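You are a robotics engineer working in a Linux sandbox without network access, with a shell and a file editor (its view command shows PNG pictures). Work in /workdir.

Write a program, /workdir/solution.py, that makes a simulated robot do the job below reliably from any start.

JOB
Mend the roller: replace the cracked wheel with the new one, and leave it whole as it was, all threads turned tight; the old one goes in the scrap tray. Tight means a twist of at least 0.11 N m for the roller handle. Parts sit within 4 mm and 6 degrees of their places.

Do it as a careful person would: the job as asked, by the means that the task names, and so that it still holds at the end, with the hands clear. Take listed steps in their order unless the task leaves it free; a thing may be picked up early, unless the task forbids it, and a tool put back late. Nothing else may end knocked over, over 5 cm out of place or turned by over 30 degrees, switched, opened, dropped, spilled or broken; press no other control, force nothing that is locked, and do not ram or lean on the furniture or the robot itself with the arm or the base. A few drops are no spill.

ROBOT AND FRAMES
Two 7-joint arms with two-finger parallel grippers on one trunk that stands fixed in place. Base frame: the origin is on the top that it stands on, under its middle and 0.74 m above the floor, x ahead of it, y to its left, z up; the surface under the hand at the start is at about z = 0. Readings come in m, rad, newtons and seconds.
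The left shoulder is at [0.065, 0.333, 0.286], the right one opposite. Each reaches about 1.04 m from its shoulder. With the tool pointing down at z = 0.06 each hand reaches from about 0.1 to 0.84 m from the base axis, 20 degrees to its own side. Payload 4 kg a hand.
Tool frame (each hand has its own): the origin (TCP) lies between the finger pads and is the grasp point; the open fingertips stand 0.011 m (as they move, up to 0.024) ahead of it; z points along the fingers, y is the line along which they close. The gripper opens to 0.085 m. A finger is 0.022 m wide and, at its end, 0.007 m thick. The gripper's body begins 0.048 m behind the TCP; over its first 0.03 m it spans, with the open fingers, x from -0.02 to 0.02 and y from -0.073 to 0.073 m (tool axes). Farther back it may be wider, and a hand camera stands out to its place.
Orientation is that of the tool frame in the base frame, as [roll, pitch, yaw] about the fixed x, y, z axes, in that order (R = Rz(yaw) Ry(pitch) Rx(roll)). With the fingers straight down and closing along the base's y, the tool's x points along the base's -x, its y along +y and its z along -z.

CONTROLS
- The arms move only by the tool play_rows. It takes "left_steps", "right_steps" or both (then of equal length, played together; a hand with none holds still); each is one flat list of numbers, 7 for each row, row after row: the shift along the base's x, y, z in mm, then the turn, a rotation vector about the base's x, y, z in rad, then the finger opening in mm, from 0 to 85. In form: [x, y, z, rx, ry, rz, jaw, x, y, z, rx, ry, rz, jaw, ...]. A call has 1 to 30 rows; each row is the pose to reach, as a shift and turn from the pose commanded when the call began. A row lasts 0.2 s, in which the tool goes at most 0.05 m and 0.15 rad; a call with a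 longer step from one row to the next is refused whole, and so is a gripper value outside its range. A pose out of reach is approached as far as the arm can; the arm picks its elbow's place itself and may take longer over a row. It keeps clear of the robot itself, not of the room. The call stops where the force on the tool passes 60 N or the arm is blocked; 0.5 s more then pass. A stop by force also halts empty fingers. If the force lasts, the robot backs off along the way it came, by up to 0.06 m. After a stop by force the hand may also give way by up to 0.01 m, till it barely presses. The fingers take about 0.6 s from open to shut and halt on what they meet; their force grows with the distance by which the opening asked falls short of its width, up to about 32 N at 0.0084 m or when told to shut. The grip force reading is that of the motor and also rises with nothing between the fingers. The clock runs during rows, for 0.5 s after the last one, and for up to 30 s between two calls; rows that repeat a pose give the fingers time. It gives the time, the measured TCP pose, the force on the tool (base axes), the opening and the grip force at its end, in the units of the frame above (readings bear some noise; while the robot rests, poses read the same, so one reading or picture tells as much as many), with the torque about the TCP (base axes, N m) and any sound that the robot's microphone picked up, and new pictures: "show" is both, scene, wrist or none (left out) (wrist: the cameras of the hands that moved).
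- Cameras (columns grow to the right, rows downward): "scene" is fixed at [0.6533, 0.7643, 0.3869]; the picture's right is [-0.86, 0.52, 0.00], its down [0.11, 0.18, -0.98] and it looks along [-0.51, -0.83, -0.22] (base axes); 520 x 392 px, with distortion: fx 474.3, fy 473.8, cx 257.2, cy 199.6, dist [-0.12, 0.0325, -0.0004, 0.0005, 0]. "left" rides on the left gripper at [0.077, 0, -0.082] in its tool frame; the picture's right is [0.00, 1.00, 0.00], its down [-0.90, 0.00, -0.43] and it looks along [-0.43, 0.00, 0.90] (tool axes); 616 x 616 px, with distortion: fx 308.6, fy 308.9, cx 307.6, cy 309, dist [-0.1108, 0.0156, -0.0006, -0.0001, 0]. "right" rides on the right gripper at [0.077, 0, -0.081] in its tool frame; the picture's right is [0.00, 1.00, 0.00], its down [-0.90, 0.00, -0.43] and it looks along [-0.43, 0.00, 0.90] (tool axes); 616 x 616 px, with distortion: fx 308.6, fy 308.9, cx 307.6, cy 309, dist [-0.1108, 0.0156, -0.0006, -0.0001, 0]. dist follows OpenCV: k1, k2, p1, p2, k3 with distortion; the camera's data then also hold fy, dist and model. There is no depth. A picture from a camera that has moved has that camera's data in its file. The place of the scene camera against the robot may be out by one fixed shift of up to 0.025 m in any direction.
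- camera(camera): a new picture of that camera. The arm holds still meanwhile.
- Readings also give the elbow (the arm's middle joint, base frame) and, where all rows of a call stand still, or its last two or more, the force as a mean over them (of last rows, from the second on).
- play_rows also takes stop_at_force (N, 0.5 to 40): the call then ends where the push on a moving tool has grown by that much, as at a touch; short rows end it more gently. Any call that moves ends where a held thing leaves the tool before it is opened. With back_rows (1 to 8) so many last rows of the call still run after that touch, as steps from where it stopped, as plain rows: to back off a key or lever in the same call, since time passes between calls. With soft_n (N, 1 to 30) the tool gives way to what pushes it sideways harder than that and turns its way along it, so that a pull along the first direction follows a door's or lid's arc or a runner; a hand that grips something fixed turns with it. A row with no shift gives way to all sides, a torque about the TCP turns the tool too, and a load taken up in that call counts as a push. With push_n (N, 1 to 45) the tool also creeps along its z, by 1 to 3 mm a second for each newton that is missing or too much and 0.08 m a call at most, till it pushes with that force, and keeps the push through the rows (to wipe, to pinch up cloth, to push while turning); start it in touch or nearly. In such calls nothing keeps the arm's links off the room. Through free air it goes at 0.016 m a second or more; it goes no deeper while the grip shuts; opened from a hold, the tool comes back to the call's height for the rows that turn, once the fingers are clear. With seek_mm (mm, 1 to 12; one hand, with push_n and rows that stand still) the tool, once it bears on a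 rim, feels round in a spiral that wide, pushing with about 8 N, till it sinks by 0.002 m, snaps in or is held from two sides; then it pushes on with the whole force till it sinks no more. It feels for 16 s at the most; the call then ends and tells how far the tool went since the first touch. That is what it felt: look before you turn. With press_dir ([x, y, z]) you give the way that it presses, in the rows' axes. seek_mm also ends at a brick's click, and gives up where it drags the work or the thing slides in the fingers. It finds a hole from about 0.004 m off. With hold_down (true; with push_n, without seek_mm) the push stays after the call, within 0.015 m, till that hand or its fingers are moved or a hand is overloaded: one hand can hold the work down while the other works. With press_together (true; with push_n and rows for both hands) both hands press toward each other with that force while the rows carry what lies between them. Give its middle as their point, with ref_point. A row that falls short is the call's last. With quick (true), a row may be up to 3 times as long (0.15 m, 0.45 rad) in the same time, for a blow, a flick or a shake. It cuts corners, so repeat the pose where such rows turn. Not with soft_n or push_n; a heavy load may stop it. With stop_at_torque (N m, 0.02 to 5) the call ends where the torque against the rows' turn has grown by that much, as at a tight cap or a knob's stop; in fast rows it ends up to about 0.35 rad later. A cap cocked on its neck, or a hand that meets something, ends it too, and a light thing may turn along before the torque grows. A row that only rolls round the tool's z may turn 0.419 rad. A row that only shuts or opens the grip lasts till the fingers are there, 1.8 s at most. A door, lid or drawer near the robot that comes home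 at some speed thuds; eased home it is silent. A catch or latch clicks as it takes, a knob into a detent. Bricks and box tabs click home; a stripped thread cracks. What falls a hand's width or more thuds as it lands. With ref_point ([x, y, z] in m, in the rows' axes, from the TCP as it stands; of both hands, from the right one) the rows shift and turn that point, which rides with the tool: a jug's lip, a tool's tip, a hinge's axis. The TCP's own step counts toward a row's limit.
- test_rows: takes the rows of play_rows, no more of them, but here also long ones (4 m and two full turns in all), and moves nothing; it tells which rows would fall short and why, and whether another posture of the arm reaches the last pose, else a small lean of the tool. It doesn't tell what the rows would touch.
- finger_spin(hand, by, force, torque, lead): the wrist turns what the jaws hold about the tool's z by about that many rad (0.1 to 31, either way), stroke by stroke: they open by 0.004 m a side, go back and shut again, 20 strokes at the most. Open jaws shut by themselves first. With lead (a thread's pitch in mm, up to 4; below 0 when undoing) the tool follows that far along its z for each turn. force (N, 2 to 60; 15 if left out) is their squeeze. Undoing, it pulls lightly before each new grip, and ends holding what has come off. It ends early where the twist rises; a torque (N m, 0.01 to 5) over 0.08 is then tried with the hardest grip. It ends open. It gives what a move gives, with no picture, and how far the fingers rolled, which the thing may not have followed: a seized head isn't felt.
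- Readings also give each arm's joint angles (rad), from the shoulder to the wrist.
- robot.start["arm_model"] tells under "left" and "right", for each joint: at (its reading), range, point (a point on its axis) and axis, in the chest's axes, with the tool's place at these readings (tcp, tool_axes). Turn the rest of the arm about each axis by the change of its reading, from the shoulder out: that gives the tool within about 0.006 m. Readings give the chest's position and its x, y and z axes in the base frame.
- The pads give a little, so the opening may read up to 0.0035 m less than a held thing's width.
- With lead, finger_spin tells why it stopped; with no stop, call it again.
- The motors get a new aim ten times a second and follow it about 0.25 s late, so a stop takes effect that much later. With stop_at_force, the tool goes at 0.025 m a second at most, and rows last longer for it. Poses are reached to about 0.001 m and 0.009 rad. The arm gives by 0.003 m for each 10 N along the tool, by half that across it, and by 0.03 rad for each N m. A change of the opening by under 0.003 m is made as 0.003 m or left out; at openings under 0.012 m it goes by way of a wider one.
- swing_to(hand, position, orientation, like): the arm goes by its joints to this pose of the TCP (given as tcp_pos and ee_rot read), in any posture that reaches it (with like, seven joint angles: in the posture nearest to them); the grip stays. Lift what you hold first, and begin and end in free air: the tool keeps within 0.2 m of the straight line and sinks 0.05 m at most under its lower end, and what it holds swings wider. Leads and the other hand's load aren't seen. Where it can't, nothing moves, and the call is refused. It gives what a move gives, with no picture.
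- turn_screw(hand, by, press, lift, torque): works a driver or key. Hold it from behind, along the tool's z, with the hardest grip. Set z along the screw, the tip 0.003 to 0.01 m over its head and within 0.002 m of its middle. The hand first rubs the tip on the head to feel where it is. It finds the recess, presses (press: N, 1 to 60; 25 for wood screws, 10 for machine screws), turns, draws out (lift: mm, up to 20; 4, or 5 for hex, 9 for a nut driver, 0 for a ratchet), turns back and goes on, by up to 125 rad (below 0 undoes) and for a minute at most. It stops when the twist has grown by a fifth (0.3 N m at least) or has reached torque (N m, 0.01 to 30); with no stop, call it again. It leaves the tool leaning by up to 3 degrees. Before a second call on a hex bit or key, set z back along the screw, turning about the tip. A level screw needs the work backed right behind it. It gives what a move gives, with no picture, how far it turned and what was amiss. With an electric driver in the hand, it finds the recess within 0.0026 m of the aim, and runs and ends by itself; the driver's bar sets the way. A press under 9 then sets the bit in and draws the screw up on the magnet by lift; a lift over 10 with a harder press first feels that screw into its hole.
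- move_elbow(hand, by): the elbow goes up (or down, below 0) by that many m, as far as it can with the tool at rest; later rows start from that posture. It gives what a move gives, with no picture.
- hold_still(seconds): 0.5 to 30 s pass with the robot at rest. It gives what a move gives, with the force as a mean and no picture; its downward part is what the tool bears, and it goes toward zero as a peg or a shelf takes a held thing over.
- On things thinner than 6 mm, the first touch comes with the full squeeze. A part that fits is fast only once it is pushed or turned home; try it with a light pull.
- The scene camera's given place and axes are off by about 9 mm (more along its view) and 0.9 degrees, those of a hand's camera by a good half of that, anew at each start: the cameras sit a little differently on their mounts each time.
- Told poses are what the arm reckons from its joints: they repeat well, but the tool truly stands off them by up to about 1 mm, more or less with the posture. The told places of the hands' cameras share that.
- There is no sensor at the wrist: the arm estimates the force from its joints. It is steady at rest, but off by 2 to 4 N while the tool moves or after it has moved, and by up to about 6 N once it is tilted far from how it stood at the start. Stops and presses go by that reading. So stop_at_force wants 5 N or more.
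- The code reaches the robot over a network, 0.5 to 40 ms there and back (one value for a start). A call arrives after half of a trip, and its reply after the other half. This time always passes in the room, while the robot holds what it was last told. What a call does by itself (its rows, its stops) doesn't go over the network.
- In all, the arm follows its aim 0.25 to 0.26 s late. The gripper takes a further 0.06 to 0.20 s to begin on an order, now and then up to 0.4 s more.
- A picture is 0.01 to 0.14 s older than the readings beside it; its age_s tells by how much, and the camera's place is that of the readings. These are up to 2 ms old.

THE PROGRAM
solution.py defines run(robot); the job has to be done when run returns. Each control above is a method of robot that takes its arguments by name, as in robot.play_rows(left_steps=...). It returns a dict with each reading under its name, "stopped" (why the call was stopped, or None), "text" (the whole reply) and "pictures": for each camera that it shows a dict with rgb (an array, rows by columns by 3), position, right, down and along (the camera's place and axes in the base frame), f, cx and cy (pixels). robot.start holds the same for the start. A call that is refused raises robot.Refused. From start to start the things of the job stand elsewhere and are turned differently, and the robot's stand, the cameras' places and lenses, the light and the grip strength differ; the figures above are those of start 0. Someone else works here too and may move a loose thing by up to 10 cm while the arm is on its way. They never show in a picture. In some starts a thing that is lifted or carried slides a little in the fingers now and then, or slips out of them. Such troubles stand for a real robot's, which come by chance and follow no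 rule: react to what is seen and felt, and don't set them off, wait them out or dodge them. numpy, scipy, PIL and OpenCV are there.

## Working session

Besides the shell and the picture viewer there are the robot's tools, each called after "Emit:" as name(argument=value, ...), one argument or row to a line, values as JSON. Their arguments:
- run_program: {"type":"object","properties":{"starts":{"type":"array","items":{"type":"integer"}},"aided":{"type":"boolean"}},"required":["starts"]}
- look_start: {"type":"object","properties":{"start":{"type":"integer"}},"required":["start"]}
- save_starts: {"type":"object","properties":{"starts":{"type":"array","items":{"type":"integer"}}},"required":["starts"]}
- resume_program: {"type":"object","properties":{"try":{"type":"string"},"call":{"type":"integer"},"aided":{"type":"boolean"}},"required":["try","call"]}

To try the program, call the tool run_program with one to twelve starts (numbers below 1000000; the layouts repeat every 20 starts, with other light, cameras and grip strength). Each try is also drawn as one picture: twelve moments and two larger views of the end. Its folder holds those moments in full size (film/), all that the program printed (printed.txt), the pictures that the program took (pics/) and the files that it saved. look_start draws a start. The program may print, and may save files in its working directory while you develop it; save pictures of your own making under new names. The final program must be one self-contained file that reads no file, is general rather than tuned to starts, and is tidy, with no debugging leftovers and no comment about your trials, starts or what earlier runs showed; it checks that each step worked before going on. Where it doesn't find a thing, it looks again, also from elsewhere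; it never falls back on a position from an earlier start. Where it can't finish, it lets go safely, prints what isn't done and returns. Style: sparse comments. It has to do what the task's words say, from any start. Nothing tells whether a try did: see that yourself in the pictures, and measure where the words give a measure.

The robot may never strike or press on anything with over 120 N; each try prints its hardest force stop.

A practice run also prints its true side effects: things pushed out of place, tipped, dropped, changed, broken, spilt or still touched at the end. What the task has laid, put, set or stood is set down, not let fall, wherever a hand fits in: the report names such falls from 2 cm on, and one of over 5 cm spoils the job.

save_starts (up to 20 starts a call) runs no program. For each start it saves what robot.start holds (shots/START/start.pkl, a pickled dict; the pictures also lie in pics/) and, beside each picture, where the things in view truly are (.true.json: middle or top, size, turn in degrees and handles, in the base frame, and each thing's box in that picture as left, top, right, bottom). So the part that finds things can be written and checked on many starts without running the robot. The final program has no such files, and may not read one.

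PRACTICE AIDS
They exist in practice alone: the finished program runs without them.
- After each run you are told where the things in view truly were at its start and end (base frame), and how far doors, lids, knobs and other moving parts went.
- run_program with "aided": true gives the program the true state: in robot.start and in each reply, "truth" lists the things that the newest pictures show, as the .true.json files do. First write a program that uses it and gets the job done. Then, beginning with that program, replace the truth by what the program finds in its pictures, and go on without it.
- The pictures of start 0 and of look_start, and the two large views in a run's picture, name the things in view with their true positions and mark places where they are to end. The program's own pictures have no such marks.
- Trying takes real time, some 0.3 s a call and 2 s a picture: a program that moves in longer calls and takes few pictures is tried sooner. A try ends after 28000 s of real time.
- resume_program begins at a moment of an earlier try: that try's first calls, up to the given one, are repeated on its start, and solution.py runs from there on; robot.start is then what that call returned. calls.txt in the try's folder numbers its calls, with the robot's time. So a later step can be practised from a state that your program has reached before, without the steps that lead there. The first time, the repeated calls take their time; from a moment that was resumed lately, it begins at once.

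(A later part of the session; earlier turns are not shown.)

```bash
cd /workdir; sed -n 1,380p dev/c_job.py
```

```text
FOUND = 0.4
STROKE = 3.1
HANDLE_DOUBT = [0.01, 0.01, 0.0003, 0.005, 0.005, 1e-4]
WHEEL_TURNS = [about(z=a) for a in rad(np.arange(0, 36, 3))]


class Job:
    def __init__(self, robot):
        self.robot, self.room = robot, Room()
        self.room.arms = self.arms = [Arm(robot, side, self.room) for side in ('left', 'right')]
        self.main, self.lean, self.yaw = None, np.zeros(3), 0.0
        self.handle = Part('handle', HANDLE, HANDLE_SEAT)
        self.stack = [Part('spacer', SPACER, z) if k % 2 else Part('wheel', WHEEL, z) for k, z in enumerate(SEATS)]
        self.left_to_do = ['find the roller and the parts']

    def mend(self):
        self.find_roller()
        cracked = self.read_stack()
        level_of = self.stack.index(cracked)
        new = Part('new wheel', WHEEL, cracked.seat)
        above = self.stack[level_of + 1:]
        self.locate_tray(self.room.axle, 0.4)
        self.search(new, self.room.axle)
        self.room.parts.append(new)
        steps = [(f'take off the {part.name}', self.park, part) for part in [self.handle] + above[::-1]]
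        steps += [('put the cracked wheel in the tray', self.scrap, cracked)]
        steps += [(f'put on the {part.name}', self.mount, part) for part in [new] + above]
        steps += [('screw the handle on tight', self.screw_on, self.handle)]
        for k, (_, step, part) in enumerate(steps):
            self.left_to_do = [text for text, _, _ in steps[k:]]
            self.persist(step, part)
        self.left_to_do = []

    def persist(self, step, part):
        for _ in range(7):
            try:
                return step(part)
            except Astray as trouble:
                print(f'{trouble}; looking again')
                self.recover(part)
        raise Failed(f'the {part.name} went astray too often')

    # Choosing and placing the arms

    def other(self, arm):
        return self.arms[1 - self.arms.index(arm)]

    def use(self, arm, place):
        """Gets the other hand out of the way of work between the roller and the place."""
        idle = self.other(arm)
        lane = np.concatenate([np.linspace(start[:2], place[:2], 6) for start in (arm.shoulder, self.room.axle)]
                              + [np.linspace(arm.shoulder[:2], self.room.axle[:2], 6)])

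        def crowding(pose):
            return 12 * max(0, 0.36 - norm(lane - pose[:2], axis=1).min()) + 3 * max(0, 0.5 - apart(pose, self.room.axle))

        options = []
        for bearing in rad(np.arange(-90, 91, 10)):
            for radius in (0.26, 0.32, 0.42):
                for side in (-2.4, 2.4):
                    pose = np.r_[at(idle.shoulder + radius * level(bearing), 0.42), 0, 0, bearing + side]
                    options.append((crowding(pose) + 0.2 * abs(bearing), [pose]))
        best = idle.ranked(options)
        if best and (crowding(idle.pose) > crowding(best[0][1][0]) + 0.4 or idle.pose[2] < 0.3):
            idle.reach(options)
        return arm

    def viewpoints(self, arm, target, height, avoid=None):
        options = []
        outward = heading(target[:2] - arm.shoulder[:2])
        for slant, side in [(0, 0)] + [(slant, side) for slant in (0.35, 0.7) for side in circle(6)]:
            lens = at(target, height) - slant * (height - target[2]) * level(outward + side)
            ray = np.c_[np.linspace(target + 0.03 * UP, lens, 16)[1:], np.zeros(15)]
            cost = slant + 40 * max(0, 0.025 - gaps(ray, self.room.columns()).min())
            cost += 3 * (avoid is not None and apart(lens, avoid) < 0.1)
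            for azimuth in circle(12):
                for tilt in rad([0, 15, 30]):
                    axes = axes_of([0, 0, 0, 0, tilt, azimuth])
                    ahead = (target - lens) @ axes
                    pitch = np.arctan2(-ahead[0], ahead[2]) - arm.LENS_PITCH
                    if -0.5 < pitch < -0.05 and abs(ahead[1] / ahead[2]) < 0.75:
                        options.append((cost + 0.5 * abs(pitch + 0.25), [np.r_[lens - axes @ arm.LENS, 0, tilt, azimuth]]))
        return options

    def view_of(self, arm, target, height=0.42, avoid=None):
        """A picture of the target from above the things on the table, or None if the hand cannot get there."""
        if arm.jaw and arm.jaw < 0.07:
            arm.set_jaw(0.085)
        if arm.reach(self.viewpoints(arm, target, height, avoid)) is None:
            return None
        return self.without_known(arm, arm.look())

    def without_known(self, arm, view):
        if arm.load:
            view.hide(arm.pose[:3] + (arm.load.offset + 1.25 * arm.load.shape.corners @ arm.load.attitude.T) @ arm.axes.T)
        return view

    def sweep(self, near, within):
        """Views of the table, spreading out from a place."""
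        targets = [at(near, 0) + (x, y, 0) for x in np.arange(-4, 5) * 0.2 for y in np.arange(-4, 5) * 0.2]
        for target in sorted(targets, key=lambda t: apart(t, near) + 0.3 * apart(t, self.main.pose)):
            close = norm(GRID - target[:2], axis=2) < 0.14
            if apart(target, near) > within or (apart(target, near) > 0.01 and not self.room.space[close].max(initial=0) > 0.02):
                continue
            for arm in (self.main, self.other(self.main)):
                best = arm.ranked(self.viewpoints(arm, target, 0.42), alone=True)
                view = self.view_of(self.use(arm, target), target) if best and best[0][0] < 3 else None
                if view:
                    self.room.learn(view)
                    yield arm, view
                    break

    # Finding things

    def find_roller(self):
        start = self.robot.start['pictures']
        self.views = [arm.view(start[arm.side]) for arm in self.arms]
        guesses = roller_sightings(self.views + [View(start['scene'], Camera(start['scene']))])
        guesses = [g for g in guesses if 0.05 < g[0] < 0.62 and abs(g[1]) < 0.45][:2]
        for guess in guesses + [(x, y) for x in (0.24, 0.48) for y in (0, 0.25, -0.25)]:
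            self.expect_roller(guess)
            for view in self.views:
                self.room.learn(view)
            view = self.view_of(self.use(self.main, self.room.axle), self.handle.centre, 0.46)
            if view is None:
                continue
            self.views.append(view)
            for spot in peaks(likeness(HANDLE, view, HANDLE_SEAT - 0.02), 0.8)[:3]:
                fit = Fit(HANDLE, [view], at(spot, HANDLE_SEAT), [np.eye(3)], HANDLE_DOUBT, 0.015)
                if fit.quality >= FOUND:
                    self.expect_roller(fit.centre)
                    if self.measure_roller(view):
                        return
        raise Failed('the roller was not found')

    def expect_roller(self, place):
        self.room.axle, self.room.parts = at(place, 0), [self.handle]
        self.handle.centre, self.handle.on_axle = at(place, HANDLE_SEAT), True
        self.main = min(self.arms, key=lambda arm: abs(apart(arm.shoulder, place) - 0.45))

    def measure_roller(self, first):
        """Fits the handle from several sides, which also tells how the hand's camera truly sits."""
        arm = self.use(self.main, self.room.axle)
        views = [first] if first.camera is arm.camera else []
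        outward, fit = heading(self.room.axle - arm.shoulder), None
        for plan in (((0.33, 30, 0), (0.305, 0, -80), (0.305, 0, 80)), ((0.27, 0, 40), (0.27, 25, -40), (0.28, 0, -130))):
            for z, tilt, side in plan:
                options = [(abs(turn) / 60 + abs(lean) / 20 + 10 * back,
                            [np.r_[at(self.room.axle - back * level(outward), z), 0, rad(tilt + lean), outward + rad(side + turn)]])
                           for turn in range(-60, 61, 15) for lean in (-15, 0, 15) for back in (0, 0.03) if z > 0.3 or not back]
                if arm.reach(options):
                    views.append(arm.look())
            fit = Fit(HANDLE, views, self.handle.centre, [np.eye(3)], HANDLE_DOUBT, 0.02, True) if len(views) > 2 else None
            if not fit or fit.quality < 0.6:
                return False
            self.handle.take(fit, True)
            self.room.axle = at(fit.centre, 0)
        arm.camera.mount, arm.camera.calibrated = fit.mount, True
        self.close_views = views
        self.views += [view for view in views if view is not first]
        for view in views:
            self.room.learn(view)
        return True

    def read_stack(self):
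        """Measures how the spikes are turned, and picks out the cracked wheel by its brown colour."""
        for view in self.close_views:
            view.hide(self.handle.corners(1.05))
        fit = Fit(WHEEL, self.close_views, self.axle_at(SEATS[-1]), WHEEL_TURNS, [0.001, 0.001, 0.001, 0.005, 0.005, 0.1], 0.001)
        if fit.quality < 0.35:
            raise Failed('the wheels on the roller were not made out')
        self.yaw = fit.yaw
        spikes = np.array([level(self.yaw + k * SPIKE_STEP) for k in range(10)])
        brownness = {}
        for part in self.stack:
            part.centre, part.turn, part.on_axle = self.axle_at(part.seat), about(z=self.yaw), True
            if part.shape is WHEEL:
                tones = [0.0]
                for view in self.close_views:
                    toward = (view.place - part.centre) / norm(view.place - part.centre)
                    uv = view.pixels(part.centre + 0.002 * UP + 0.023 * spikes[spikes @ toward > 0.15])
                    tones += list(map_coordinates(view.contrast(0, 2), [uv[:, 1], uv[:, 0]], order=1)[view.shows(uv)])
                brownness[part] = np.mean(tones)
        cracked = max(brownness, key=brownness.get)
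        if brownness[cracked] < 0.1:
            raise Failed('no cracked wheel was seen')
        cracked.name, cracked.cracked = 'cracked wheel', True
        self.room.parts += self.stack
        return cracked

    def axle_at(self, z):
        return at(self.room.axle + self.lean * (z - 0.025), z)

    def locate_tray(self, near, within):
        found = find_tray(self.views, near, within)
        views = self.sweep(near, within + 0.2)
        while found is None:
            _, view = next(views, (None, None))
            if view is None:
                raise Failed('the scrap tray was not found')
            found = find_tray([view], view.place, 0.25)
        self.room.tray = found

    def fit_resting(self, part, views, place, slack, known=False):
        """The best fit of a part at rest on the table near the place; a handle or spacer may lie on its side."""
        shape, calibrate = part.shape, not views[0].camera.calibrated and len(views) > 1
        floor = TRAY_FLOOR if self.room.in_tray(place, 0.01) else 0.0
        guesses = [(shape.half, WHEEL_TURNS if shape is WHEEL else [np.eye(3)], [slack, slack, 0.0005, 0.03, 0.03, 0.1])]
        if shape is not WHEEL:
            guesses.append((shape.radius - 0.001 * (shape is HANDLE), [about(y=np.pi / 2, z=a) for a in circle(36)],
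                            [0.0005, slack, slack, 0.2, 0.04, 0.001]))
        fits = []
        for z, turns, spread in guesses:
            if not fits or not known or fits[0].quality < 0.85:
                fits.append(Fit(shape, views, at(place, floor + z), turns, spread, slack, calibrate))
        fit = max(fits, key=lambda f: f.quality)
        if shape is WHEEL:
            uv = views[0].pixels(fit.centre + lathe([(13, 6)], 16) @ fit.turn.T, fit.mount)
            brown = np.median(map_coordinates(views[0].contrast(0, 2), [uv[:, 1], uv[:, 0]], order=1)) > 0.18
            fit.quality *= brown == part.cracked
        return fit

    def search(self, part, near):
        """Finds a loose part: a sighting counts once a second view, from elsewhere, agrees with it."""
        part.centre, part.on_axle = None, False
        recent = [(self.main, view) for view in self.views if view.camera is self.main.camera]
        self.views = []
        for arm, view in itertools.chain(recent, self.sweep(near, 0.75)):
            for guess in peaks(likeness(part.shape, view), 1)[:6]:
                if apart(guess, self.room.axle) < 0.045 or gaps(np.r_[guess, 0.01, 0], self.room.trunk()) < 0:
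                    continue
                fit = self.fit_resting(part, [view], guess, 0.02 if part.shape is HANDLE else 0.006)
                if fit.quality < FOUND or any(other.shape is part.shape and other.centre is not None and not other.on_axle
                                              and apart(other.centre, fit.centre) < 0.018 for other in self.room.parts):
                    continue
                second = self.view_of(self.use(arm, fit.centre), at(fit.centre, 0), avoid=view.place)
                fit = self.fit_resting(part, [view, second], fit.centre, 0.006 if arm.camera.calibrated else 0.015) if second else fit
                if fit.quality >= FOUND:
                    self.room.learn(second or view)
                    return part.take(fit, False)
        raise Failed(f'the {part.name} was not found')

    def fit_on_axle(self, part, views, z):
        fit = Fit(part.shape, views, self.axle_at(z), WHEEL_TURNS if part.shape is WHEEL else [np.eye(3)],
                  [0.002, 0.002, 0.003 if part.shape is HANDLE or len(views) > 1 else 0.0003, 0.02, 0.02, 0.1], 0.003)
        fit.quality *= apart(fit.centre, self.room.axle) < 0.0035
        return fit

    def see_on_axle(self, part, view):
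        fit = self.fit_on_axle(part, [view], part.centre[2] if part.shape is HANDLE or not self.seated(part) else part.seat)
        if fit.quality >= FOUND:
            part.take(fit, True)
            self.lean = at(fit.centre - self.room.axle, 0) / (fit.centre[2] - 0.025)
        return fit.quality >= FOUND

    def seated(self, part):
        return part.on_axle and abs(part.centre[2] - part.seat) < 0.0025

    def inspect_axle(self, part):
        """Looks from two sides whether the part is on the axle, and how high."""
        arm, views = self.use(self.main, self.room.axle), []
        part.centre, part.on_axle = self.axle_at(part.seat), True
        z = 0.30 if part.shape is HANDLE else 0.26
        for _ in range(2):
            options = [(2.0 * (bool(views) and abs(wrap(azimuth - arm.pose[5])) < 1.3), [np.r_[at(self.room.axle, z), 0, tilt, azimuth]])
                       for azimuth in circle(18) for tilt in (0, 0.2)]
            if arm.reach(options):
                views.append(arm.look())
        if not views:
            raise Failed('the roller is out of reach')
        fit = self.fit_on_axle(part, views, part.seat)
        if fit.quality < FOUND:
            heights = np.arange(part.seat + 0.004, STUD_TOP + part.shape.half + 0.005, 0.004)
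            fit = max([fit] + [self.fit_on_axle(part, views, z) for z in heights], key=lambda f: f.quality)
        part.on_axle = fit.quality >= FOUND and fit.centre[2] > part.seat - 0.004
        if part.on_axle:
            part.take(fit, True)
            self.lean = at(fit.centre - self.room.axle, 0) / (fit.centre[2] - 0.025)
        else:
            part.centre = None
        return part.on_axle

    def recover(self, part):
        near = self.room.axle if part.centre is None else part.centre
        part.centre = None
        for arm in self.arms:
            if arm.pose[2] < 0.3 and arm.jaw < 0.085:
                arm.set_jaw(0.085 if arm.pose[2] > 0.06 else max(arm.jaw, part.shape.jaw))
                arm.lift(0.29 if apart(arm.pose, self.room.axle) < 0.06 else 0.1)
        if apart(near, self.room.axle) > 0.06 or not self.inspect_axle(part):
            self.search(part, near)

    # Picking up and setting down

    def grasps(self, part):
        """Options of [above, grip, lifted] poses: across two pairs of spikes for a wheel, slanted where that is needed."""
        shape, axis = part.shape, part.turn[:, 2]
        if part.lying:
            azimuths, tilts = heading(axis) + circle(2), (45, 35)
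            azimuths = azimuths[1:] if shape is HANDLE else azimuths
        else:
            azimuths = heading(part.turn[:, 0]) + circle(10) if shape is WHEEL else circle(20)
            deep = part.centre[2] + shape.depth < STUD_TOP - 0.045
            tilts = ((32,) if deep else (0,)) if part.on_axle else (0, 6, -6, 11, -11, 15, -15)
        floor = part.centre[2] - (0.019 if shape is WHEEL else 0.0045) if part.on_axle and shape is not HANDLE else \
            TRAY_FLOOR * self.room.in_tray(part.centre, 0.01) + 0.0008
        options = []
        for azimuth in azimuths:
            for tilt in rad(tilts):
                depth = max(0.0 if part.lying else shape.depth,
                            finger_length(shape.width) + (floor - part.centre[2] + 0.011 * abs(np.sin(tilt))) / np.cos(tilt))
                pose = np.r_[part.centre, 0, tilt, azimuth]
                pose = moved(pose, -depth * axes_of(pose)[:, 2])
                top = max(pose[2] + 0.035, STUD_TOP + 0.04) if part.on_axle else pose[2] + 0.075
                options.append((3 * abs(tilt - rad(tilts[0])), [raised(pose, top), pose]))
        return options

    def can_grasp(self, arm, part):
        return bool(arm.ranked(self.grasps(part), part, part.shape.jaw, alone=True))

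    def approach(self, arm, part, options=None):
        """Brings the open hand down round the part, after a fresh look from just above; gives that pose, or None."""
        self.use(arm, part.centre).straighten()
        arm.jaw = max(arm.jaw, part.shape.jaw) if arm.jaw else part.shape.jaw
        way = None
        for _ in range(4):
            chosen = arm.reach((options or self.grasps)(part), part, part.shape.jaw)
            if chosen is None:
                return None
            if way is not None and norm((chosen[1][1] - way[1])[:3]) < 0.006:
                way = chosen[1]
                break
            way = chosen[1]
            if part.on_axle:
                seen = self.see_on_axle(part, arm.look())
            else:
                if not arm.camera.calibrated:
                    self.calibrate(arm, part)
                fit = self.fit_resting(part, [arm.look()], part.centre, 0.012, known=not part.lying)
                seen = fit.quality >= FOUND
                if seen:
                    part.take(fit, False)
            if not seen:
                raise Astray(f'the {part.name} is not where it was')
        arm.set_jaw(part.shape.jaw)
        arm.go(raised(way[1], way[1][2] + 0.033))
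        if not arm.feel(way[1], 0.005) and arm.pose[2] > way[1][2] + 0.003:
            raise Astray(f'the fingers met something above the {part.name}')
        return way[1]

    def calibrate(self, arm, part):
        views, start = [arm.look()], arm.pose
        for side, rise in ((1.2, 0.0), (-1.2, 0.02), (0.0, 0.1)):
            options = [(abs(turn), [np.r_[start[:2], start[2] + rise, 0, start[4], start[5] + side + turn]])
                       for turn in np.linspace(-0.8, 0.8, 9)]
            if arm.reach(options):
                views.append(arm.look())
        fit = self.fit_resting(part, views, part.centre, 0.018)
        if fit.quality < FOUND or len(views) < 2:
            raise Astray(f'the {part.name} is not where it was')
        arm.camera.mount, arm.camera.calibrated = fit.mount, True
        part.take(fit, False)
        arm.reach(self.grasps(part), part, part.shape.jaw)

    def hold(self, arm, part):
        part.offset = (part.centre - arm.pose[:3]) @ arm.axes * (1, 0, 1)
        part.attitude, arm.load, arm.jaw = arm.axes.T @ part.turn, part, 0.0

    def grip(self, arm, part):
        arm.set_jaw(0.0)
        if abs(arm.opening - part.shape.width) > 0.0032:
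            arm.set_jaw(part.shape.jaw)
            raise Astray(f'the {part.name} was not gripped squarely')

    def pick(self, arm, part):
        if self.approach(arm, part) is None:
            return False
        self.grip(arm, part)
```

```bash
cd /workdir; sed -n 381,701p dev/c_job.py
```

```text
        self.hold(arm, part)
        if part.on_axle:
            self.draw_off(arm, part)
        else:
            arm.lift(arm.pose[2] + 0.04)
        return True

    def draw_off(self, arm, part):
        clear = arm.pose[2] + STUD_TOP + 0.016 + part.shape.half - part.centre[2]
        if not arm.feel(raised(arm.pose, clear), 0.005, 12):
            self.let_go(arm)
            raise Astray(f'the {part.name} stuck on the axle')
        part.on_axle = False

    def let_go(self, arm):
        part, arm.load = arm.load, None
        part.centre, part.turn = arm.pose[:3] + arm.axes @ part.offset, arm.axes @ part.attitude
        arm.set_jaw(min(0.085, part.shape.width + 0.016))

    def placings(self, arm, spots, floor):
        """Options of [above, down] poses that bring the load, nearly upright, down onto the floor at one of the spots."""
        part, options = arm.load, []
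        tip = finger_length(part.shape.width)
        points = np.r_[part.offset + part.shape.corners @ part.attitude.T, [(x, 0, tip) for x in (-0.011, 0.011)]]
        axis = part.attitude[:, 2] * (1 if part.shape is HANDLE else np.sign(part.attitude[0, 2] - part.attitude[2, 2]))
        upright = np.arctan2(axis[0], -axis[2])
        most = rad(2 if part.shape is HANDLE else 36)
        for tilt in np.r_[upright, rad([0, 12, -12, 24, -24, 32])]:
            lean = np.arccos(min(1.0, abs((axes_of([0, 0, 0, 0, tilt, 0]) @ axis)[2])))
            for azimuth in circle(12) if lean < most or tilt == upright else []:
                axes = axes_of([0, 0, 0, 0, tilt, azimuth])
                z = floor - (points @ axes.T)[:, 2].min()
                for cost, spot in spots:
                    pose = np.r_[at(at(spot, 0) - axes @ part.offset, z), 0, tilt, azimuth]
                    options.append((cost + (1 if part.cracked else 4) * lean, [raised(pose, max(0.25, z + 0.21)), pose], spot))
        return options

    def free_spots(self, arms):
        """Bare places near the roller, well apart from everything, that all the given arms reach with ease."""
        spots = GRID[::8, ::8].reshape(-1, 2)
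        spots = spots[norm(spots - self.room.axle[:2], axis=1) < 0.42]
        space = self.room.value(self.room.space, spots)
        gap = gaps(np.c_[spots, np.full(len(spots), 0.01), np.zeros(len(spots))], self.room.columns())
        cost = 4 * norm(spots - self.room.axle[:2], axis=1) + 20 * np.maximum(0.1 - space, 0) + 25 * np.maximum(0.095 - gap, 0)
        for arm in self.arms:
            out = norm(spots - arm.shoulder[:2], axis=1)
            cost += 30 * np.maximum(abs(out - 0.48) - 0.17, 0) if arm in arms else 10 * np.maximum(0.28 - out, 0)
        cost[(space < 0.045) | (gap < 0.055) | [self.room.in_tray(spot, 0) for spot in spots]] = np.inf
        best = []
        while len(best) < 12 and np.isfinite(cost.min()):
            best.append((cost.min(), spots[cost.argmin()]))
            cost[norm(spots - best[-1][1], axis=1) < 0.04] = np.inf
        return best

    def lower(self, arm, pose, early):
        """Sets the load down by touch and lets go, unless it is stopped too early."""
        arm.go(raised(pose, pose[2] + 0.025), step=0.025)
        arm.feel(raised(pose, pose[2] - 0.0005), 0.003)
        if norm((arm.pose - pose)[:3]) > early:
            arm.lift(pose[2] + 0.1)
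            return False
        part = arm.load
        self.let_go(arm)
        part.centre[2] = part.shape.half
        part.turn = about(z=heading(part.turn[:, 0]))
        arm.lift(pose[2] + 0.075)
        return True

    def set_down(self, arm, *also):
        for _ in range(6):
            spots = self.free_spots([arm, *also])
            chosen = self.use(arm, spots[0][1]).reach(self.placings(arm, spots, 0.0)) if spots else None
            if chosen is None:
                break
            _, (_, pose), spot = chosen
            view = self.without_known(arm, arm.look())
            bare, seen = view.flat(view.bare(), 0.0)
            patch = norm(GRID - spot, axis=2) < 0.042
            if (seen & patch & (bare < 0.5)).sum() < 40 and self.lower(arm, pose, 0.012):
                return
            self.room.bare[patch] = False
            self.room.space = np.minimum(self.room.space, np.maximum(norm(GRID - spot, axis=2) - 0.03, 0))
        raise Failed(f'no free place for the {arm.load.name}')

    def fetch(self, part):
        """Ends with the part upright in the main hand; the other hand brings it if it lies beyond that one's reach."""
        for _ in range(5):
            arm = next((a for a in (self.main, self.other(self.main)) if self.can_grasp(a, part) and self.pick(a, part)), None)
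            if arm is None:
                break
            if arm is self.main and not part.lying:
                return
            self.set_down(arm, self.main)
        raise Failed(f'the {part.name} is out of reach')

    # The steps of the job

    def park(self, part):
        if part.on_axle:
            if part is self.handle:
                self.unscrew()
            elif not self.pick(self.main, part):
                raise Failed(f'the {part.name} is out of reach')
            self.set_down(self.main)

    def reach_handle(self, sense):
        """Puts the open hand round the handle, at a wrist angle that leaves room for strokes that way (1: undoing)."""
        def with_strokes(part):
            return [(cost, way + [way[1] + np.r_[np.zeros(5), sense * sweep] for sweep in np.linspace(0.6, STROKE, 5)])
                    for cost, way in self.grasps(part)]

        pose = self.approach(self.main, self.handle, with_strokes)
        if pose is None:
            raise Failed('the handle is out of reach')
        return pose

    def unscrew(self):
        arm, handle = self.main, self.handle
        for _ in range(6):
            pose = self.reach_handle(1)
            turns_left = max(1.0, (handle.seat + 0.006 - handle.centre[2]) / PITCH)
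            for _ in range(int(np.ceil(turns_left * 2 * np.pi / STROKE))):
                self.grip(arm, handle)
                pose = moved(pose, PITCH * STROKE / (2 * np.pi) * UP)
                arm.go(pose + np.r_[np.zeros(5), STROKE], turn=0.35)
                arm.set_jaw(0.037)
                arm.go(pose, turn=0.35)
            handle.centre[2] = min(pose[2] - HANDLE.depth, handle.seat + 0.005)
            if self.comes_off(arm, handle):
                self.draw_off(arm, handle)
                return self.check_grip(arm, arm.look())
        raise Failed('the handle does not come off')

    def comes_off(self, arm, handle):
        """Lifts the handle a little; if the top wheel rises with it, the thread still holds and it is put back."""
        top, start = self.stack[-1], arm.pose
        self.grip(arm, handle)
        self.hold(arm, handle)
        self.see_on_axle(top, self.without_known(arm, arm.look()))
        arm.feel(moved(start, 0.011 * UP), 0.004, 12)
        rise, view = arm.pose[2] - start[2], self.without_known(arm, arm.look())
        stayed, rose = (best_shift(WHEEL, view, top.centre + z * UP, top.turn, 0.0015)[0] for z in (0, rise))
        if rise > 0.008 and stayed > rose:
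            return True
        arm.feel(start, 0.003, 12)
        self.let_go(arm)
        arm.lift(handle.centre[2] + 0.056)
        return False

    def spin_on(self, by):
        """Does the handle up; tells whether it was stopped by the twist."""
        arm = self.main
        self.reach_handle(-1)
        stopped = arm.read(self.robot.finger_spin(hand=arm.side, by=by, force=20, lead=1000 * PITCH, torque=0.33))
        arm.set_jaw(HANDLE.jaw)
        arm.lift(self.handle.centre[2] + 0.056)
        return 'twist' in stopped

    def check_grip(self, arm, view):
        """Measures how the load sits in the fingers; tells whether it is held well enough to be threaded."""
        part, shape = arm.load, arm.load.shape
        turn = arm.axes @ part.attitude
        off = wrap(heading(turn.T @ arm.axes[:, 0]), SPIKE_STEP if shape is WHEEL else 1e-6) - heading(turn.T @ arm.axes[:, 0])
        turns = [turn @ about(z=-off) @ about(y=pitch) for pitch in rad([0, -10, 10, -20, 20])]
        fit = Fit(shape, [view], arm.pose[:3] + arm.axes @ part.offset, turns, [0.004, 0.0007, 0.004, 0.04, 0.1, 0.06], 0.008)
        if fit.quality >= 0.5:
            part.offset, part.attitude = (fit.centre - arm.pose[:3]) @ arm.axes, arm.axes.T @ fit.turn
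        return fit.quality >= 0.5 and abs(part.attitude[2, 2]) > np.cos(rad(17))

    def tray_placings(self, arm):
        centre, yaw = self.room.tray
        shifts = [np.array([x, y]) for x in (0, -0.02, 0.02) for y in (0, -0.012, 0.012)]
        return self.placings(arm, [(25 * norm(s), centre + about(z=yaw)[:2, :2] @ s) for s in shifts], TRAY_FLOOR)

    def scrap(self, part):
        for _ in range(5):
            arms = sorted(self.arms, key=lambda a: abs(apart(a.shoulder, self.room.tray[0]) - 0.42) - 0.1 * (a is self.main))
            arm = next((a for a in ([self.main] if part.on_axle else arms) if self.can_grasp(a, part) and self.pick(a, part)), None)
            if arm is None:
                if self.room.in_tray(part.centre, 0.02):
                    return
                break
            if self.drop_off(arm):
                fit = self.fit_resting(part, [arm.look()], part.centre, 0.015)
                if fit.quality < FOUND or not self.room.in_tray(fit.centre, 0.022):
                    raise Astray('the cracked wheel does not lie in the tray')
                return part.take(fit, False)
            self.set_down(arm, self.other(arm))
        raise Failed('the cracked wheel or the tray is out of reach')

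    def drop_off(self, arm):
        """Lays the load in the tray, after a fresh look at where the tray stands."""
        for _ in range(3):
            if apart(arm.shoulder, self.room.tray[0]) > 0.74 and arm is self.main:
                return False
            centre = at(self.room.tray[0], 0)
            view = self.view_of(self.use(arm, centre), centre, 0.38)
            found = find_tray([view], centre, 0.14) if view else None
            if found is None:
                return False
            self.room.tray = found
            chosen = arm.reach(self.tray_placings(arm))
            if chosen is None:
                return False
            view = self.without_known(arm, arm.look())
            found = find_tray([view], centre, 0.14)
            if (found is None or apart(found[0], self.room.tray[0]) < 0.012) and self.lower(arm, chosen[1][1], 0.008):
                return True
        return False

    def threadings(self, part, nudge):
        """Options of [beside, over, entered, home] poses that hold the load upright, spikes in line, over the axle."""
        options = []
        for angle in self.yaw + circle(10) if part.shape is WHEEL else circle(20):
            axes = about(z=angle) @ part.attitude.T

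            def holding(centre):
                return pose_of(centre - axes @ part.offset, axes)

            top = self.axle_at(STUD_TOP) + nudge + part.shape.half * UP
            over, entered = holding(top + 0.005 * UP), holding(top - 0.0075 * UP)
            home = holding(at(self.room.axle, part.seat + 0.0003)) if part.shape is not HANDLE else entered
            beside = moved(over, 0.014 * UP - 0.05 * level(over[5]))
            options.append((0.0, [beside, moved(over, 0.014 * UP), over, entered, raised(home, max(home[2], STUD_TOP - 0.044))]))
        return options

    def thread(self, part):
        """Slides the held part onto the axle and lets go; tells whether it went on."""
        arm = self.use(self.main, self.room.axle)
        below = max((p for p in self.room.parts if p.on_axle), key=lambda p: p.seat)
        reach = 0.0013 if part.shape is HANDLE else 0.0022
        nudges = [np.zeros(3)] * 2 + [size * reach * level(a + size / 2) for size in (1, 2) for a in circle(6)]
        for nudge in nudges:
            part.on_axle = False
            if arm.reach(self.threadings(part, nudge), below) is None:
                return False
            view = arm.look()
            if not self.check_grip(arm, view):
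                return False
            self.see_on_axle(below, self.without_known(arm, view))
            options = self.threadings(part, nudge)
            options = [(2 * abs(wrap(way[1][5] - arm.pose[5])), way[1:]) for _, way in options]
            chosen = arm.reach(options, below)
            if chosen is None:
                return False
            above, over, entered, home = chosen[1]
            if arm.settle(over):
                arm.feel(entered, 0.002)
            if arm.pose[2] < entered[2] + 0.003:
                part.on_axle = True
                if part.shape is not HANDLE:
                    arm.feel(home, 0.004)
                self.let_go(arm)
                arm.lift(above[2] + (0.01 if part.shape is HANDLE else 0.0))
                return True
            arm.go(above, step=0.008)
        return False

    def put_on(self, part):
        for _ in range(3):
            self.fetch(part)
            if self.thread(part):
                if not self.inspect_axle(part):
                    part.centre = self.room.axle
                    raise Astray(f'the {part.name} did not stay on the axle')
                return
            self.set_down(self.main)
        raise Failed(f'the {part.name} does not go onto the axle')

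    def in_place(self, part):
        return self.seated(part) and (part.shape is not WHEEL or abs(wrap(heading(part.turn[:, 0]) - self.yaw, SPIKE_STEP)) < rad(3))

    def mount(self, part):
        for _ in range(4):
            if self.in_place(part):
                return
            if part.on_axle:
                self.park(part)
            self.put_on(part)
        raise Failed(f'the {part.name} does not sit in its place')

    def screw_on(self, handle):
        for _ in range(3):
            if not handle.on_axle:
                self.put_on(handle)
            for _ in range(6):
                if self.spin_on(12.6) and self.spin_on(2.0):
                    if not self.inspect_axle(handle):
                        raise Astray('the handle is not on the axle')
                    if handle.centre[2] < handle.seat + 0.0012:
                        return
                    break
            self.park(handle)
        raise Failed('the handle does not turn tight')

    def withdraw(self):
        for arm in self.arms:
            try:
                if arm.load:
                    self.set_down(arm)
            except (Failed, Astray):
                pass
            if arm.load:
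                arm.feel(raised(arm.pose, 0.015), 0.005)
                self.let_go(arm)
            elif arm.jaw == 0:
                arm.set_jaw(0.085)
            arm.lift(0.3)
            if self.room.axle is not None and apart(arm.pose, self.room.axle) < 0.15:
                self.use(self.other(arm), self.room.axle)


def run(robot):
    job = Job(robot)
    try:
        job.mend()
    except (Failed, Astray, robot.Refused) as trouble:
        print(f'Stopped: {trouble}. Not done: {"; ".join(job.left_to_do)}.')
    else:
        print('The roller is mended and the cracked wheel lies in the scrap tray.')
    job.withdraw()
```

```bash
cd /workdir; cat dev/z_log.py dev/t_util.py dev/t_run.py dev/ed.py dev/build.sh dev/mont.py; ls runs
```

```text
# ---- development logging ----
import time as _time, traceback as _tb
_S = {'t': 0.0, 'n': 0, 'fits': []}
def _mm(p): return None if p is None else np.round(np.asarray(p, float)[:3] * 1000, 1).tolist()
def _ps(p): return '%s %s' % (_mm(p), np.round(np.degrees(p[3:]), 1).tolist())
_L = open('log.txt', 'w')
def _log(*a): print('%6.1f' % _S['t'], *a, file=_L, flush=True)
def _wrap(cls, name, after=None, before=None):
    f = getattr(cls, name)
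    def g(self, *a, **k):
        if before: before(self, *a, **k)
        r = f(self, *a, **k)
        if after: after(self, r, *a, **k)
        return r
    setattr(cls, name, g)
def _read(self, r, reply):
    _S['t'] = reply['time']; self._q = reply[self.side + '_joint angles']; self._f = reply[self.side + '_ft_force']
    short = [l for l in reply.get('text', '').split('\n') if 'short' in l or 'rolled' in l or 'sound' in l or 'heard' in l]
    if r or short: _log('  !', self.side[0], r, short, _ps(self.pose), 'o=%.1f' % (self.opening * 1000), 'f', self._f)
_wrap(Arm, 'read', _read)
_wrap(Arm, 'reach', lambda s, r, o, *a, **k: _log('  reach', s.side[0], len(o), 'NONE' if r is None else 'c=%.2f %s q=%s' % (r[0], _ps(s.pose), np.round(s._q, 1).tolist())))
_wrap(Arm, 'allowed', lambda s, r, w: r or _log('  not allowed', _ps(w[3]), s.robot.test_rows(**s.steps(between(s.pose, w, 0.4, 0.7)))['text'][:200].replace('\n', ' ')))
_wrap(Arm, 'set_jaw', lambda s, r, o: o or _log('  grip %.1f' % (s.opening * 1000), _ps(s.pose)))
for _n in ('park', 'scrap', 'mount', 'screw_on', 'recover', 'search', 'thread', 'set_down', 'drop_off', 'measure_roller', 'withdraw', 'calibrate'):
    _wrap(Job, _n, before=lambda s, *a, _n=_n, **k: _log(_n.upper(), [getattr(x, 'name', None) or getattr(x, 'side', '') for x in a]))
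def _save(f, views, tag):
    ims = []
    for v in views[:3]:
        pts, _ = outline(f.shape, v, f.centre, f.turn); U = v.pixels(f.centre + pts @ f.turn.T, f.mount)
        c = np.clip(v.pixels(f.centre, f.mount).astype(int) - 110, 0, 616 - 220)
        im = v.lens['rgb'].copy()[c[1]:c[1] + 220, c[0]:c[0] + 220].copy()
        for u in (U - c)[::2]: cv2.circle(im, tuple(np.round(u).astype(int).tolist()), 0, (0, 255, 0), -1)
        cv2.putText(im, '%d %s %.2f' % (_S['t'], tag, f.quality), (2, 12), 0, 0.42, (255, 255, 0), 1)
        ims.append(im)
    _S['fits'].append(ims[0])
def _fit(tag):
    def after(s, f, part, views, *a, **k):
        _log('  fit', tag, part.name, len(views), _mm(f.centre), 'yaw %.1f tilt %.1f q=%.2f' % (np.degrees(wrap(f.yaw, SPIKE_STEP)), np.degrees(f.tilt), f.quality), _true(f.centre)); _save(f, views, tag)
    return after
_wrap(Job, 'fit_resting', _fit('rest')); _wrap(Job, 'fit_on_axle', _fit('axle'))
_init = Fit.__init__
def _finit(self, shape, views, *a, **k):
    mounts = [v.camera.mount.copy() for v in views]
    _init(self, shape, views, *a, **k); _S['last'] = (self, views)
    _S.setdefault('dump', []).append(dict(t=_S['t'], shape=[WHEEL, SPACER, HANDLE].index(shape), a=a, k=k, truth=_S.get('truth', []), centre=self.centre.copy(), q=self.quality,
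        views=[(v.place, cv2.imencode('.png', v.usable)[1], m, v.camera.balance) for v, m in zip(views, mounts)]))
Fit.__init__ = _finit
def _grip(s, r, arm, view):
    f, v = _S['last']; p = arm.load
    _log('  in hand', p.name, r, _mm(p.offset), 'axis', np.round(np.degrees(p.attitude[:2, 2]), 1).tolist(), 'yaw %.1f q=%.2f' % (np.degrees(wrap(heading(p.attitude[:, 0]), SPIKE_STEP)), f.quality), _true(f.centre), _mm(f.centre)); _save(f, v, 'hand')
_wrap(Job, 'check_grip', _grip)
_wrap(Job, 'measure_roller', lambda s, r, v: _log('  roller', r, s.main.side, _mm(s.handle.centre), np.round(s.main.camera.mount * [1e3, 1e3, 1e3, 100, 100, 100], 2).tolist(), 'q=%.2f' % _S['last'][0].quality if 'last' in _S else ''))
_wrap(Job, 'read_stack', lambda s, r: _log('  stack yaw %.1f cracked %.3f q=%.2f' % (np.degrees(s.yaw), r.seat, _S['last'][0].quality)))
_wrap(Job, 'let_go', lambda s, r, arm: _log('  let go', _ps(arm.pose)))
_wrap(Arm, 'straighten', lambda s, r: s._q0 is s._q or _log('  straightened', np.round(s._q0, 1), np.round(s._q, 1), _ps(s.pose)), lambda s: setattr(s, '_q0', s._q))
_bs = best_shift
def best_shift(*a):
    r = _bs(*a)
    if a[4] == 0.0015: _log('  shift score %.2f' % r[0], r[1], _mm(a[2]), _true(a[2]))
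    return r
_ft = find_tray
def find_tray(v, n, w):
    r = _ft(v, n, w); _log('  tray', len(v), r and (_mm(r[0]), round(np.degrees(r[1])))); return r
_wrap(Room, 'learn', lambda s, r, v: _S.__setitem__('room', s))
def _true(c):
    T = [t for t in _S.get('truth', []) if 'centre' in t and 'axle' not in t['name']]
    if not T: return ''
    t = min(T, key=lambda t: norm(np.array(t['centre']) - c))
    return '| T %s %s %.0f %.0f' % (t['name'][:7], _mm(t['centre']), wrap(t['yaw'], 36), t['tilt'])
class _Robot:
    def __init__(s, r): s._r = r
    def __getattr__(s, k): return getattr(s._r, k)
    def camera(s, **k):
        r = s._r.camera(**k); _S['truth'] = r.get('truth', []); _S['n'] += 1; return r
_run = run
def run(robot):
    t = _time.process_time()
    try: _run(_Robot(robot))
    except Exception: print(_tb.format_exc())
    import pickle; pickle.dump(_S.get('dump', []), open('dump.pkl', 'wb'))
    F = _S['fits']
    while len(F) % 8: F.append(np.zeros((220, 220, 3), np.uint8))
    if F: cv2.imwrite('fits.png', np.vstack([np.hstack(F[i:i + 8]) for i in range(0, len(F), 8)])[:, :, ::-1])
    if 'room' in _S:
        R = _S['room']; cv2.imwrite('room.png', np.uint8(np.dstack([R.open * 90, np.clip(R.space * 2000, 0, 255), R.bare * 120]))[::-1, ::-1])
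    print('END sim %.0f cpu %.0f pics %d' % (_S['t'], _time.process_time() - t, _S['n']))
import sys, pickle, json, glob, time, os
exec(open('dev/a_vision.py').read())
def truth(s):
    T={}
    for f in glob.glob(f'shots/{s}/pics/*.true.json'):
        for t in json.load(open(f))['things']:
            if 'centre' in t:
                n=t['name']
                if n=='wheel' and t['centre'][2]>0.02: continue
                T[n]=np.array(t['centre'])
    r=T['roller handle']
    if 'scrap tray' not in T: T['scrap tray']=r+[0.02,0.22,0]
    return T
def start_views(s):
    d=pickle.load(open(f'shots/{s}/start.pkl','rb')); V={}
    for k,p in d['pictures'].items():
        v=View(p,Camera(p))
        if k!='scene': v.hide_fingers(np.array(d[k+'_tcp_pos']),about(*d[k+'_ee_rot']),d[k+'_opening'])
        V[k]=v
    return V
def load(run,k,cam,camera,opening=None):
    f=glob.glob(f'runs/{run}*')[0]+f'/pics/{k:03d}_{cam}'
    d=json.load(open(f+'.json')); d['rgb']=cv2.imread(f+'.png')[:,:,::-1].copy()
    v=View(d,camera)
    Rc=np.column_stack([(0,1,0),(-np.cos(rad(25.5)),0,-np.sin(rad(25.5))),(-np.sin(rad(25.5)),0,np.cos(rad(25.5)))])
    v.tool=v.axes@Rc.T; v.tcp=v.place-v.tool@[0.077,0,-0.0815]
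    if opening is not None: v.hide_fingers(v.tcp,v.tool,opening)
    return v
def ids(run,cam): return [int(os.path.basename(f)[:3]) for f in sorted(glob.glob(glob.glob(f'runs/{run}*')[0]+f'/pics/*_{cam}.png'))]
def sheet(ims,cols,name='tmp/m.png'):
    ims=list(ims)
    while len(ims)%cols: ims.append(np.zeros_like(ims[0]))
    cv2.imwrite(name,np.vstack([np.hstack(ims[i:i+cols]) for i in range(0,len(ims),cols)])[:,:,::-1])
def draw(f,v,size=200,zoom=2):
    pts,_=outline(f.shape,v,f.centre,f.turn); U=v.pixels(f.centre+pts@f.turn.T,f.mount)
    c=np.clip(v.pixels(f.centre,f.mount).astype(int)-size//2,0,616-size)
    im=v.lens['rgb'].copy(); im[v.usable==0]//=2; im[...,1][v.usable==0]+=30
    im=cv2.resize(im[c[1]:c[1]+size,c[0]:c[0]+size],None,fx=zoom,fy=zoom,interpolation=cv2.INTER_CUBIC)
    for u in (U-c+0.5)*zoom-0.5: cv2.circle(im,tuple(np.round(u).astype(int).tolist()),0,(0,255,0),-1)
    cv2.putText(im,'%.2f'%f.quality,(3,14),0,0.5,(255,255,0),1)
    return im

def cam_of(s,side,m=None):
    c=Camera(pickle.load(open(f'shots/{s}/start.pkl','rb'))['pictures'][side])
    if m is not None: c.mount=np.r_[np.array(m[:3])/1000,np.array(m[3:])/100]
    return c
exec(open('dev/t_util.py').read())
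def run_cam(run,side):
    f=glob.glob(f'runs/{run}*')[0]+f'/pics/000_{side}'
    d=json.load(open(f+'.json')); d['rgb']=cv2.imread(f+'.png')[:,:,::-1].copy()
    return Camera(d)
def crop(v,p,size=140,zoom=2):
    c=np.clip(v.pixels(np.array(p,float)).astype(int)-size//2,0,616-size)
    return cv2.resize(v.lens['rgb'][c[1]:c[1]+size,c[0]:c[0]+size],None,fx=zoom,fy=zoom,interpolation=cv2.INTER_CUBIC)
A,B,C,Z='dev/a_vision.py','dev/b_motion.py','dev/c_job.py','dev/z_log.py'
def sub(f, a, b):
    s=open(f).read(); assert s.count(a)==1, (f,a,s.count(a))
    open(f,'w').write(s.replace(a,b))
def block(f, a, b, new):
    s=open(f).read(); assert s.count(a)==1, (f,a,s.count(a)); i=s.index(a); j=s.index(b,i+1)
    open(f,'w').write(s[:i]+new+s[j:])
#!/bin/sh
cd /workdir
if [ "$1" = final ]; then cat dev/a_vision.py dev/b_motion.py dev/c_job.py > solution.py; else cat dev/a_vision.py dev/b_motion.py dev/c_job.py dev/z_log.py $1 > solution.py; fi
python3 -m py_compile solution.py && wc -l solution.py
import sys,cv2,numpy as np,glob
# usage: mont.py run cam cols scale x0 y0 x1 y1 ids...
run=glob.glob('runs/%s*'%sys.argv[1])[0]; cam=sys.argv[2]; cols=int(sys.argv[3]); sc=float(sys.argv[4]); x0,y0,x1,y1=map(int,sys.argv[5:9])
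ims=[]
ids=sys.argv[9:] or [f.split('/')[-1][:3] for f in sorted(glob.glob(f'{run}/pics/*_{cam}.png'))]
for k in ids:
    im=cv2.imread(f'{run}/pics/{int(k):03d}_{cam}.png')[y0:y1,x0:x1]
    im=cv2.resize(im,None,fx=sc,fy=sc,interpolation=cv2.INTER_CUBIC if sc>1 else cv2.INTER_AREA)
    cv2.putText(im,str(k),(3,16),0,0.55,(0,255,255),2); ims.append(im)
while len(ims)%cols: ims.append(np.zeros_like(ims[0]))
cv2.imwrite('tmp/m.png',np.vstack([np.hstack(ims[i:i+cols]) for i in range(0,len(ims),cols)]))
002_start3
003_start3
004_start3
005_start3
006_start0
006_start15
006_start17
006_start6
007_start3
008_start0
008_start15
008_start17
008_start6
009_start17
010_start0
010_start10
010_start15
010_start16
010_start17
010_start6
011_start10
012_start21
012_start22
012_start24
012_start25
012_start26
012_start27
012_start28
012_start29
012_start32
012_start34
012_start35
012_start36
```

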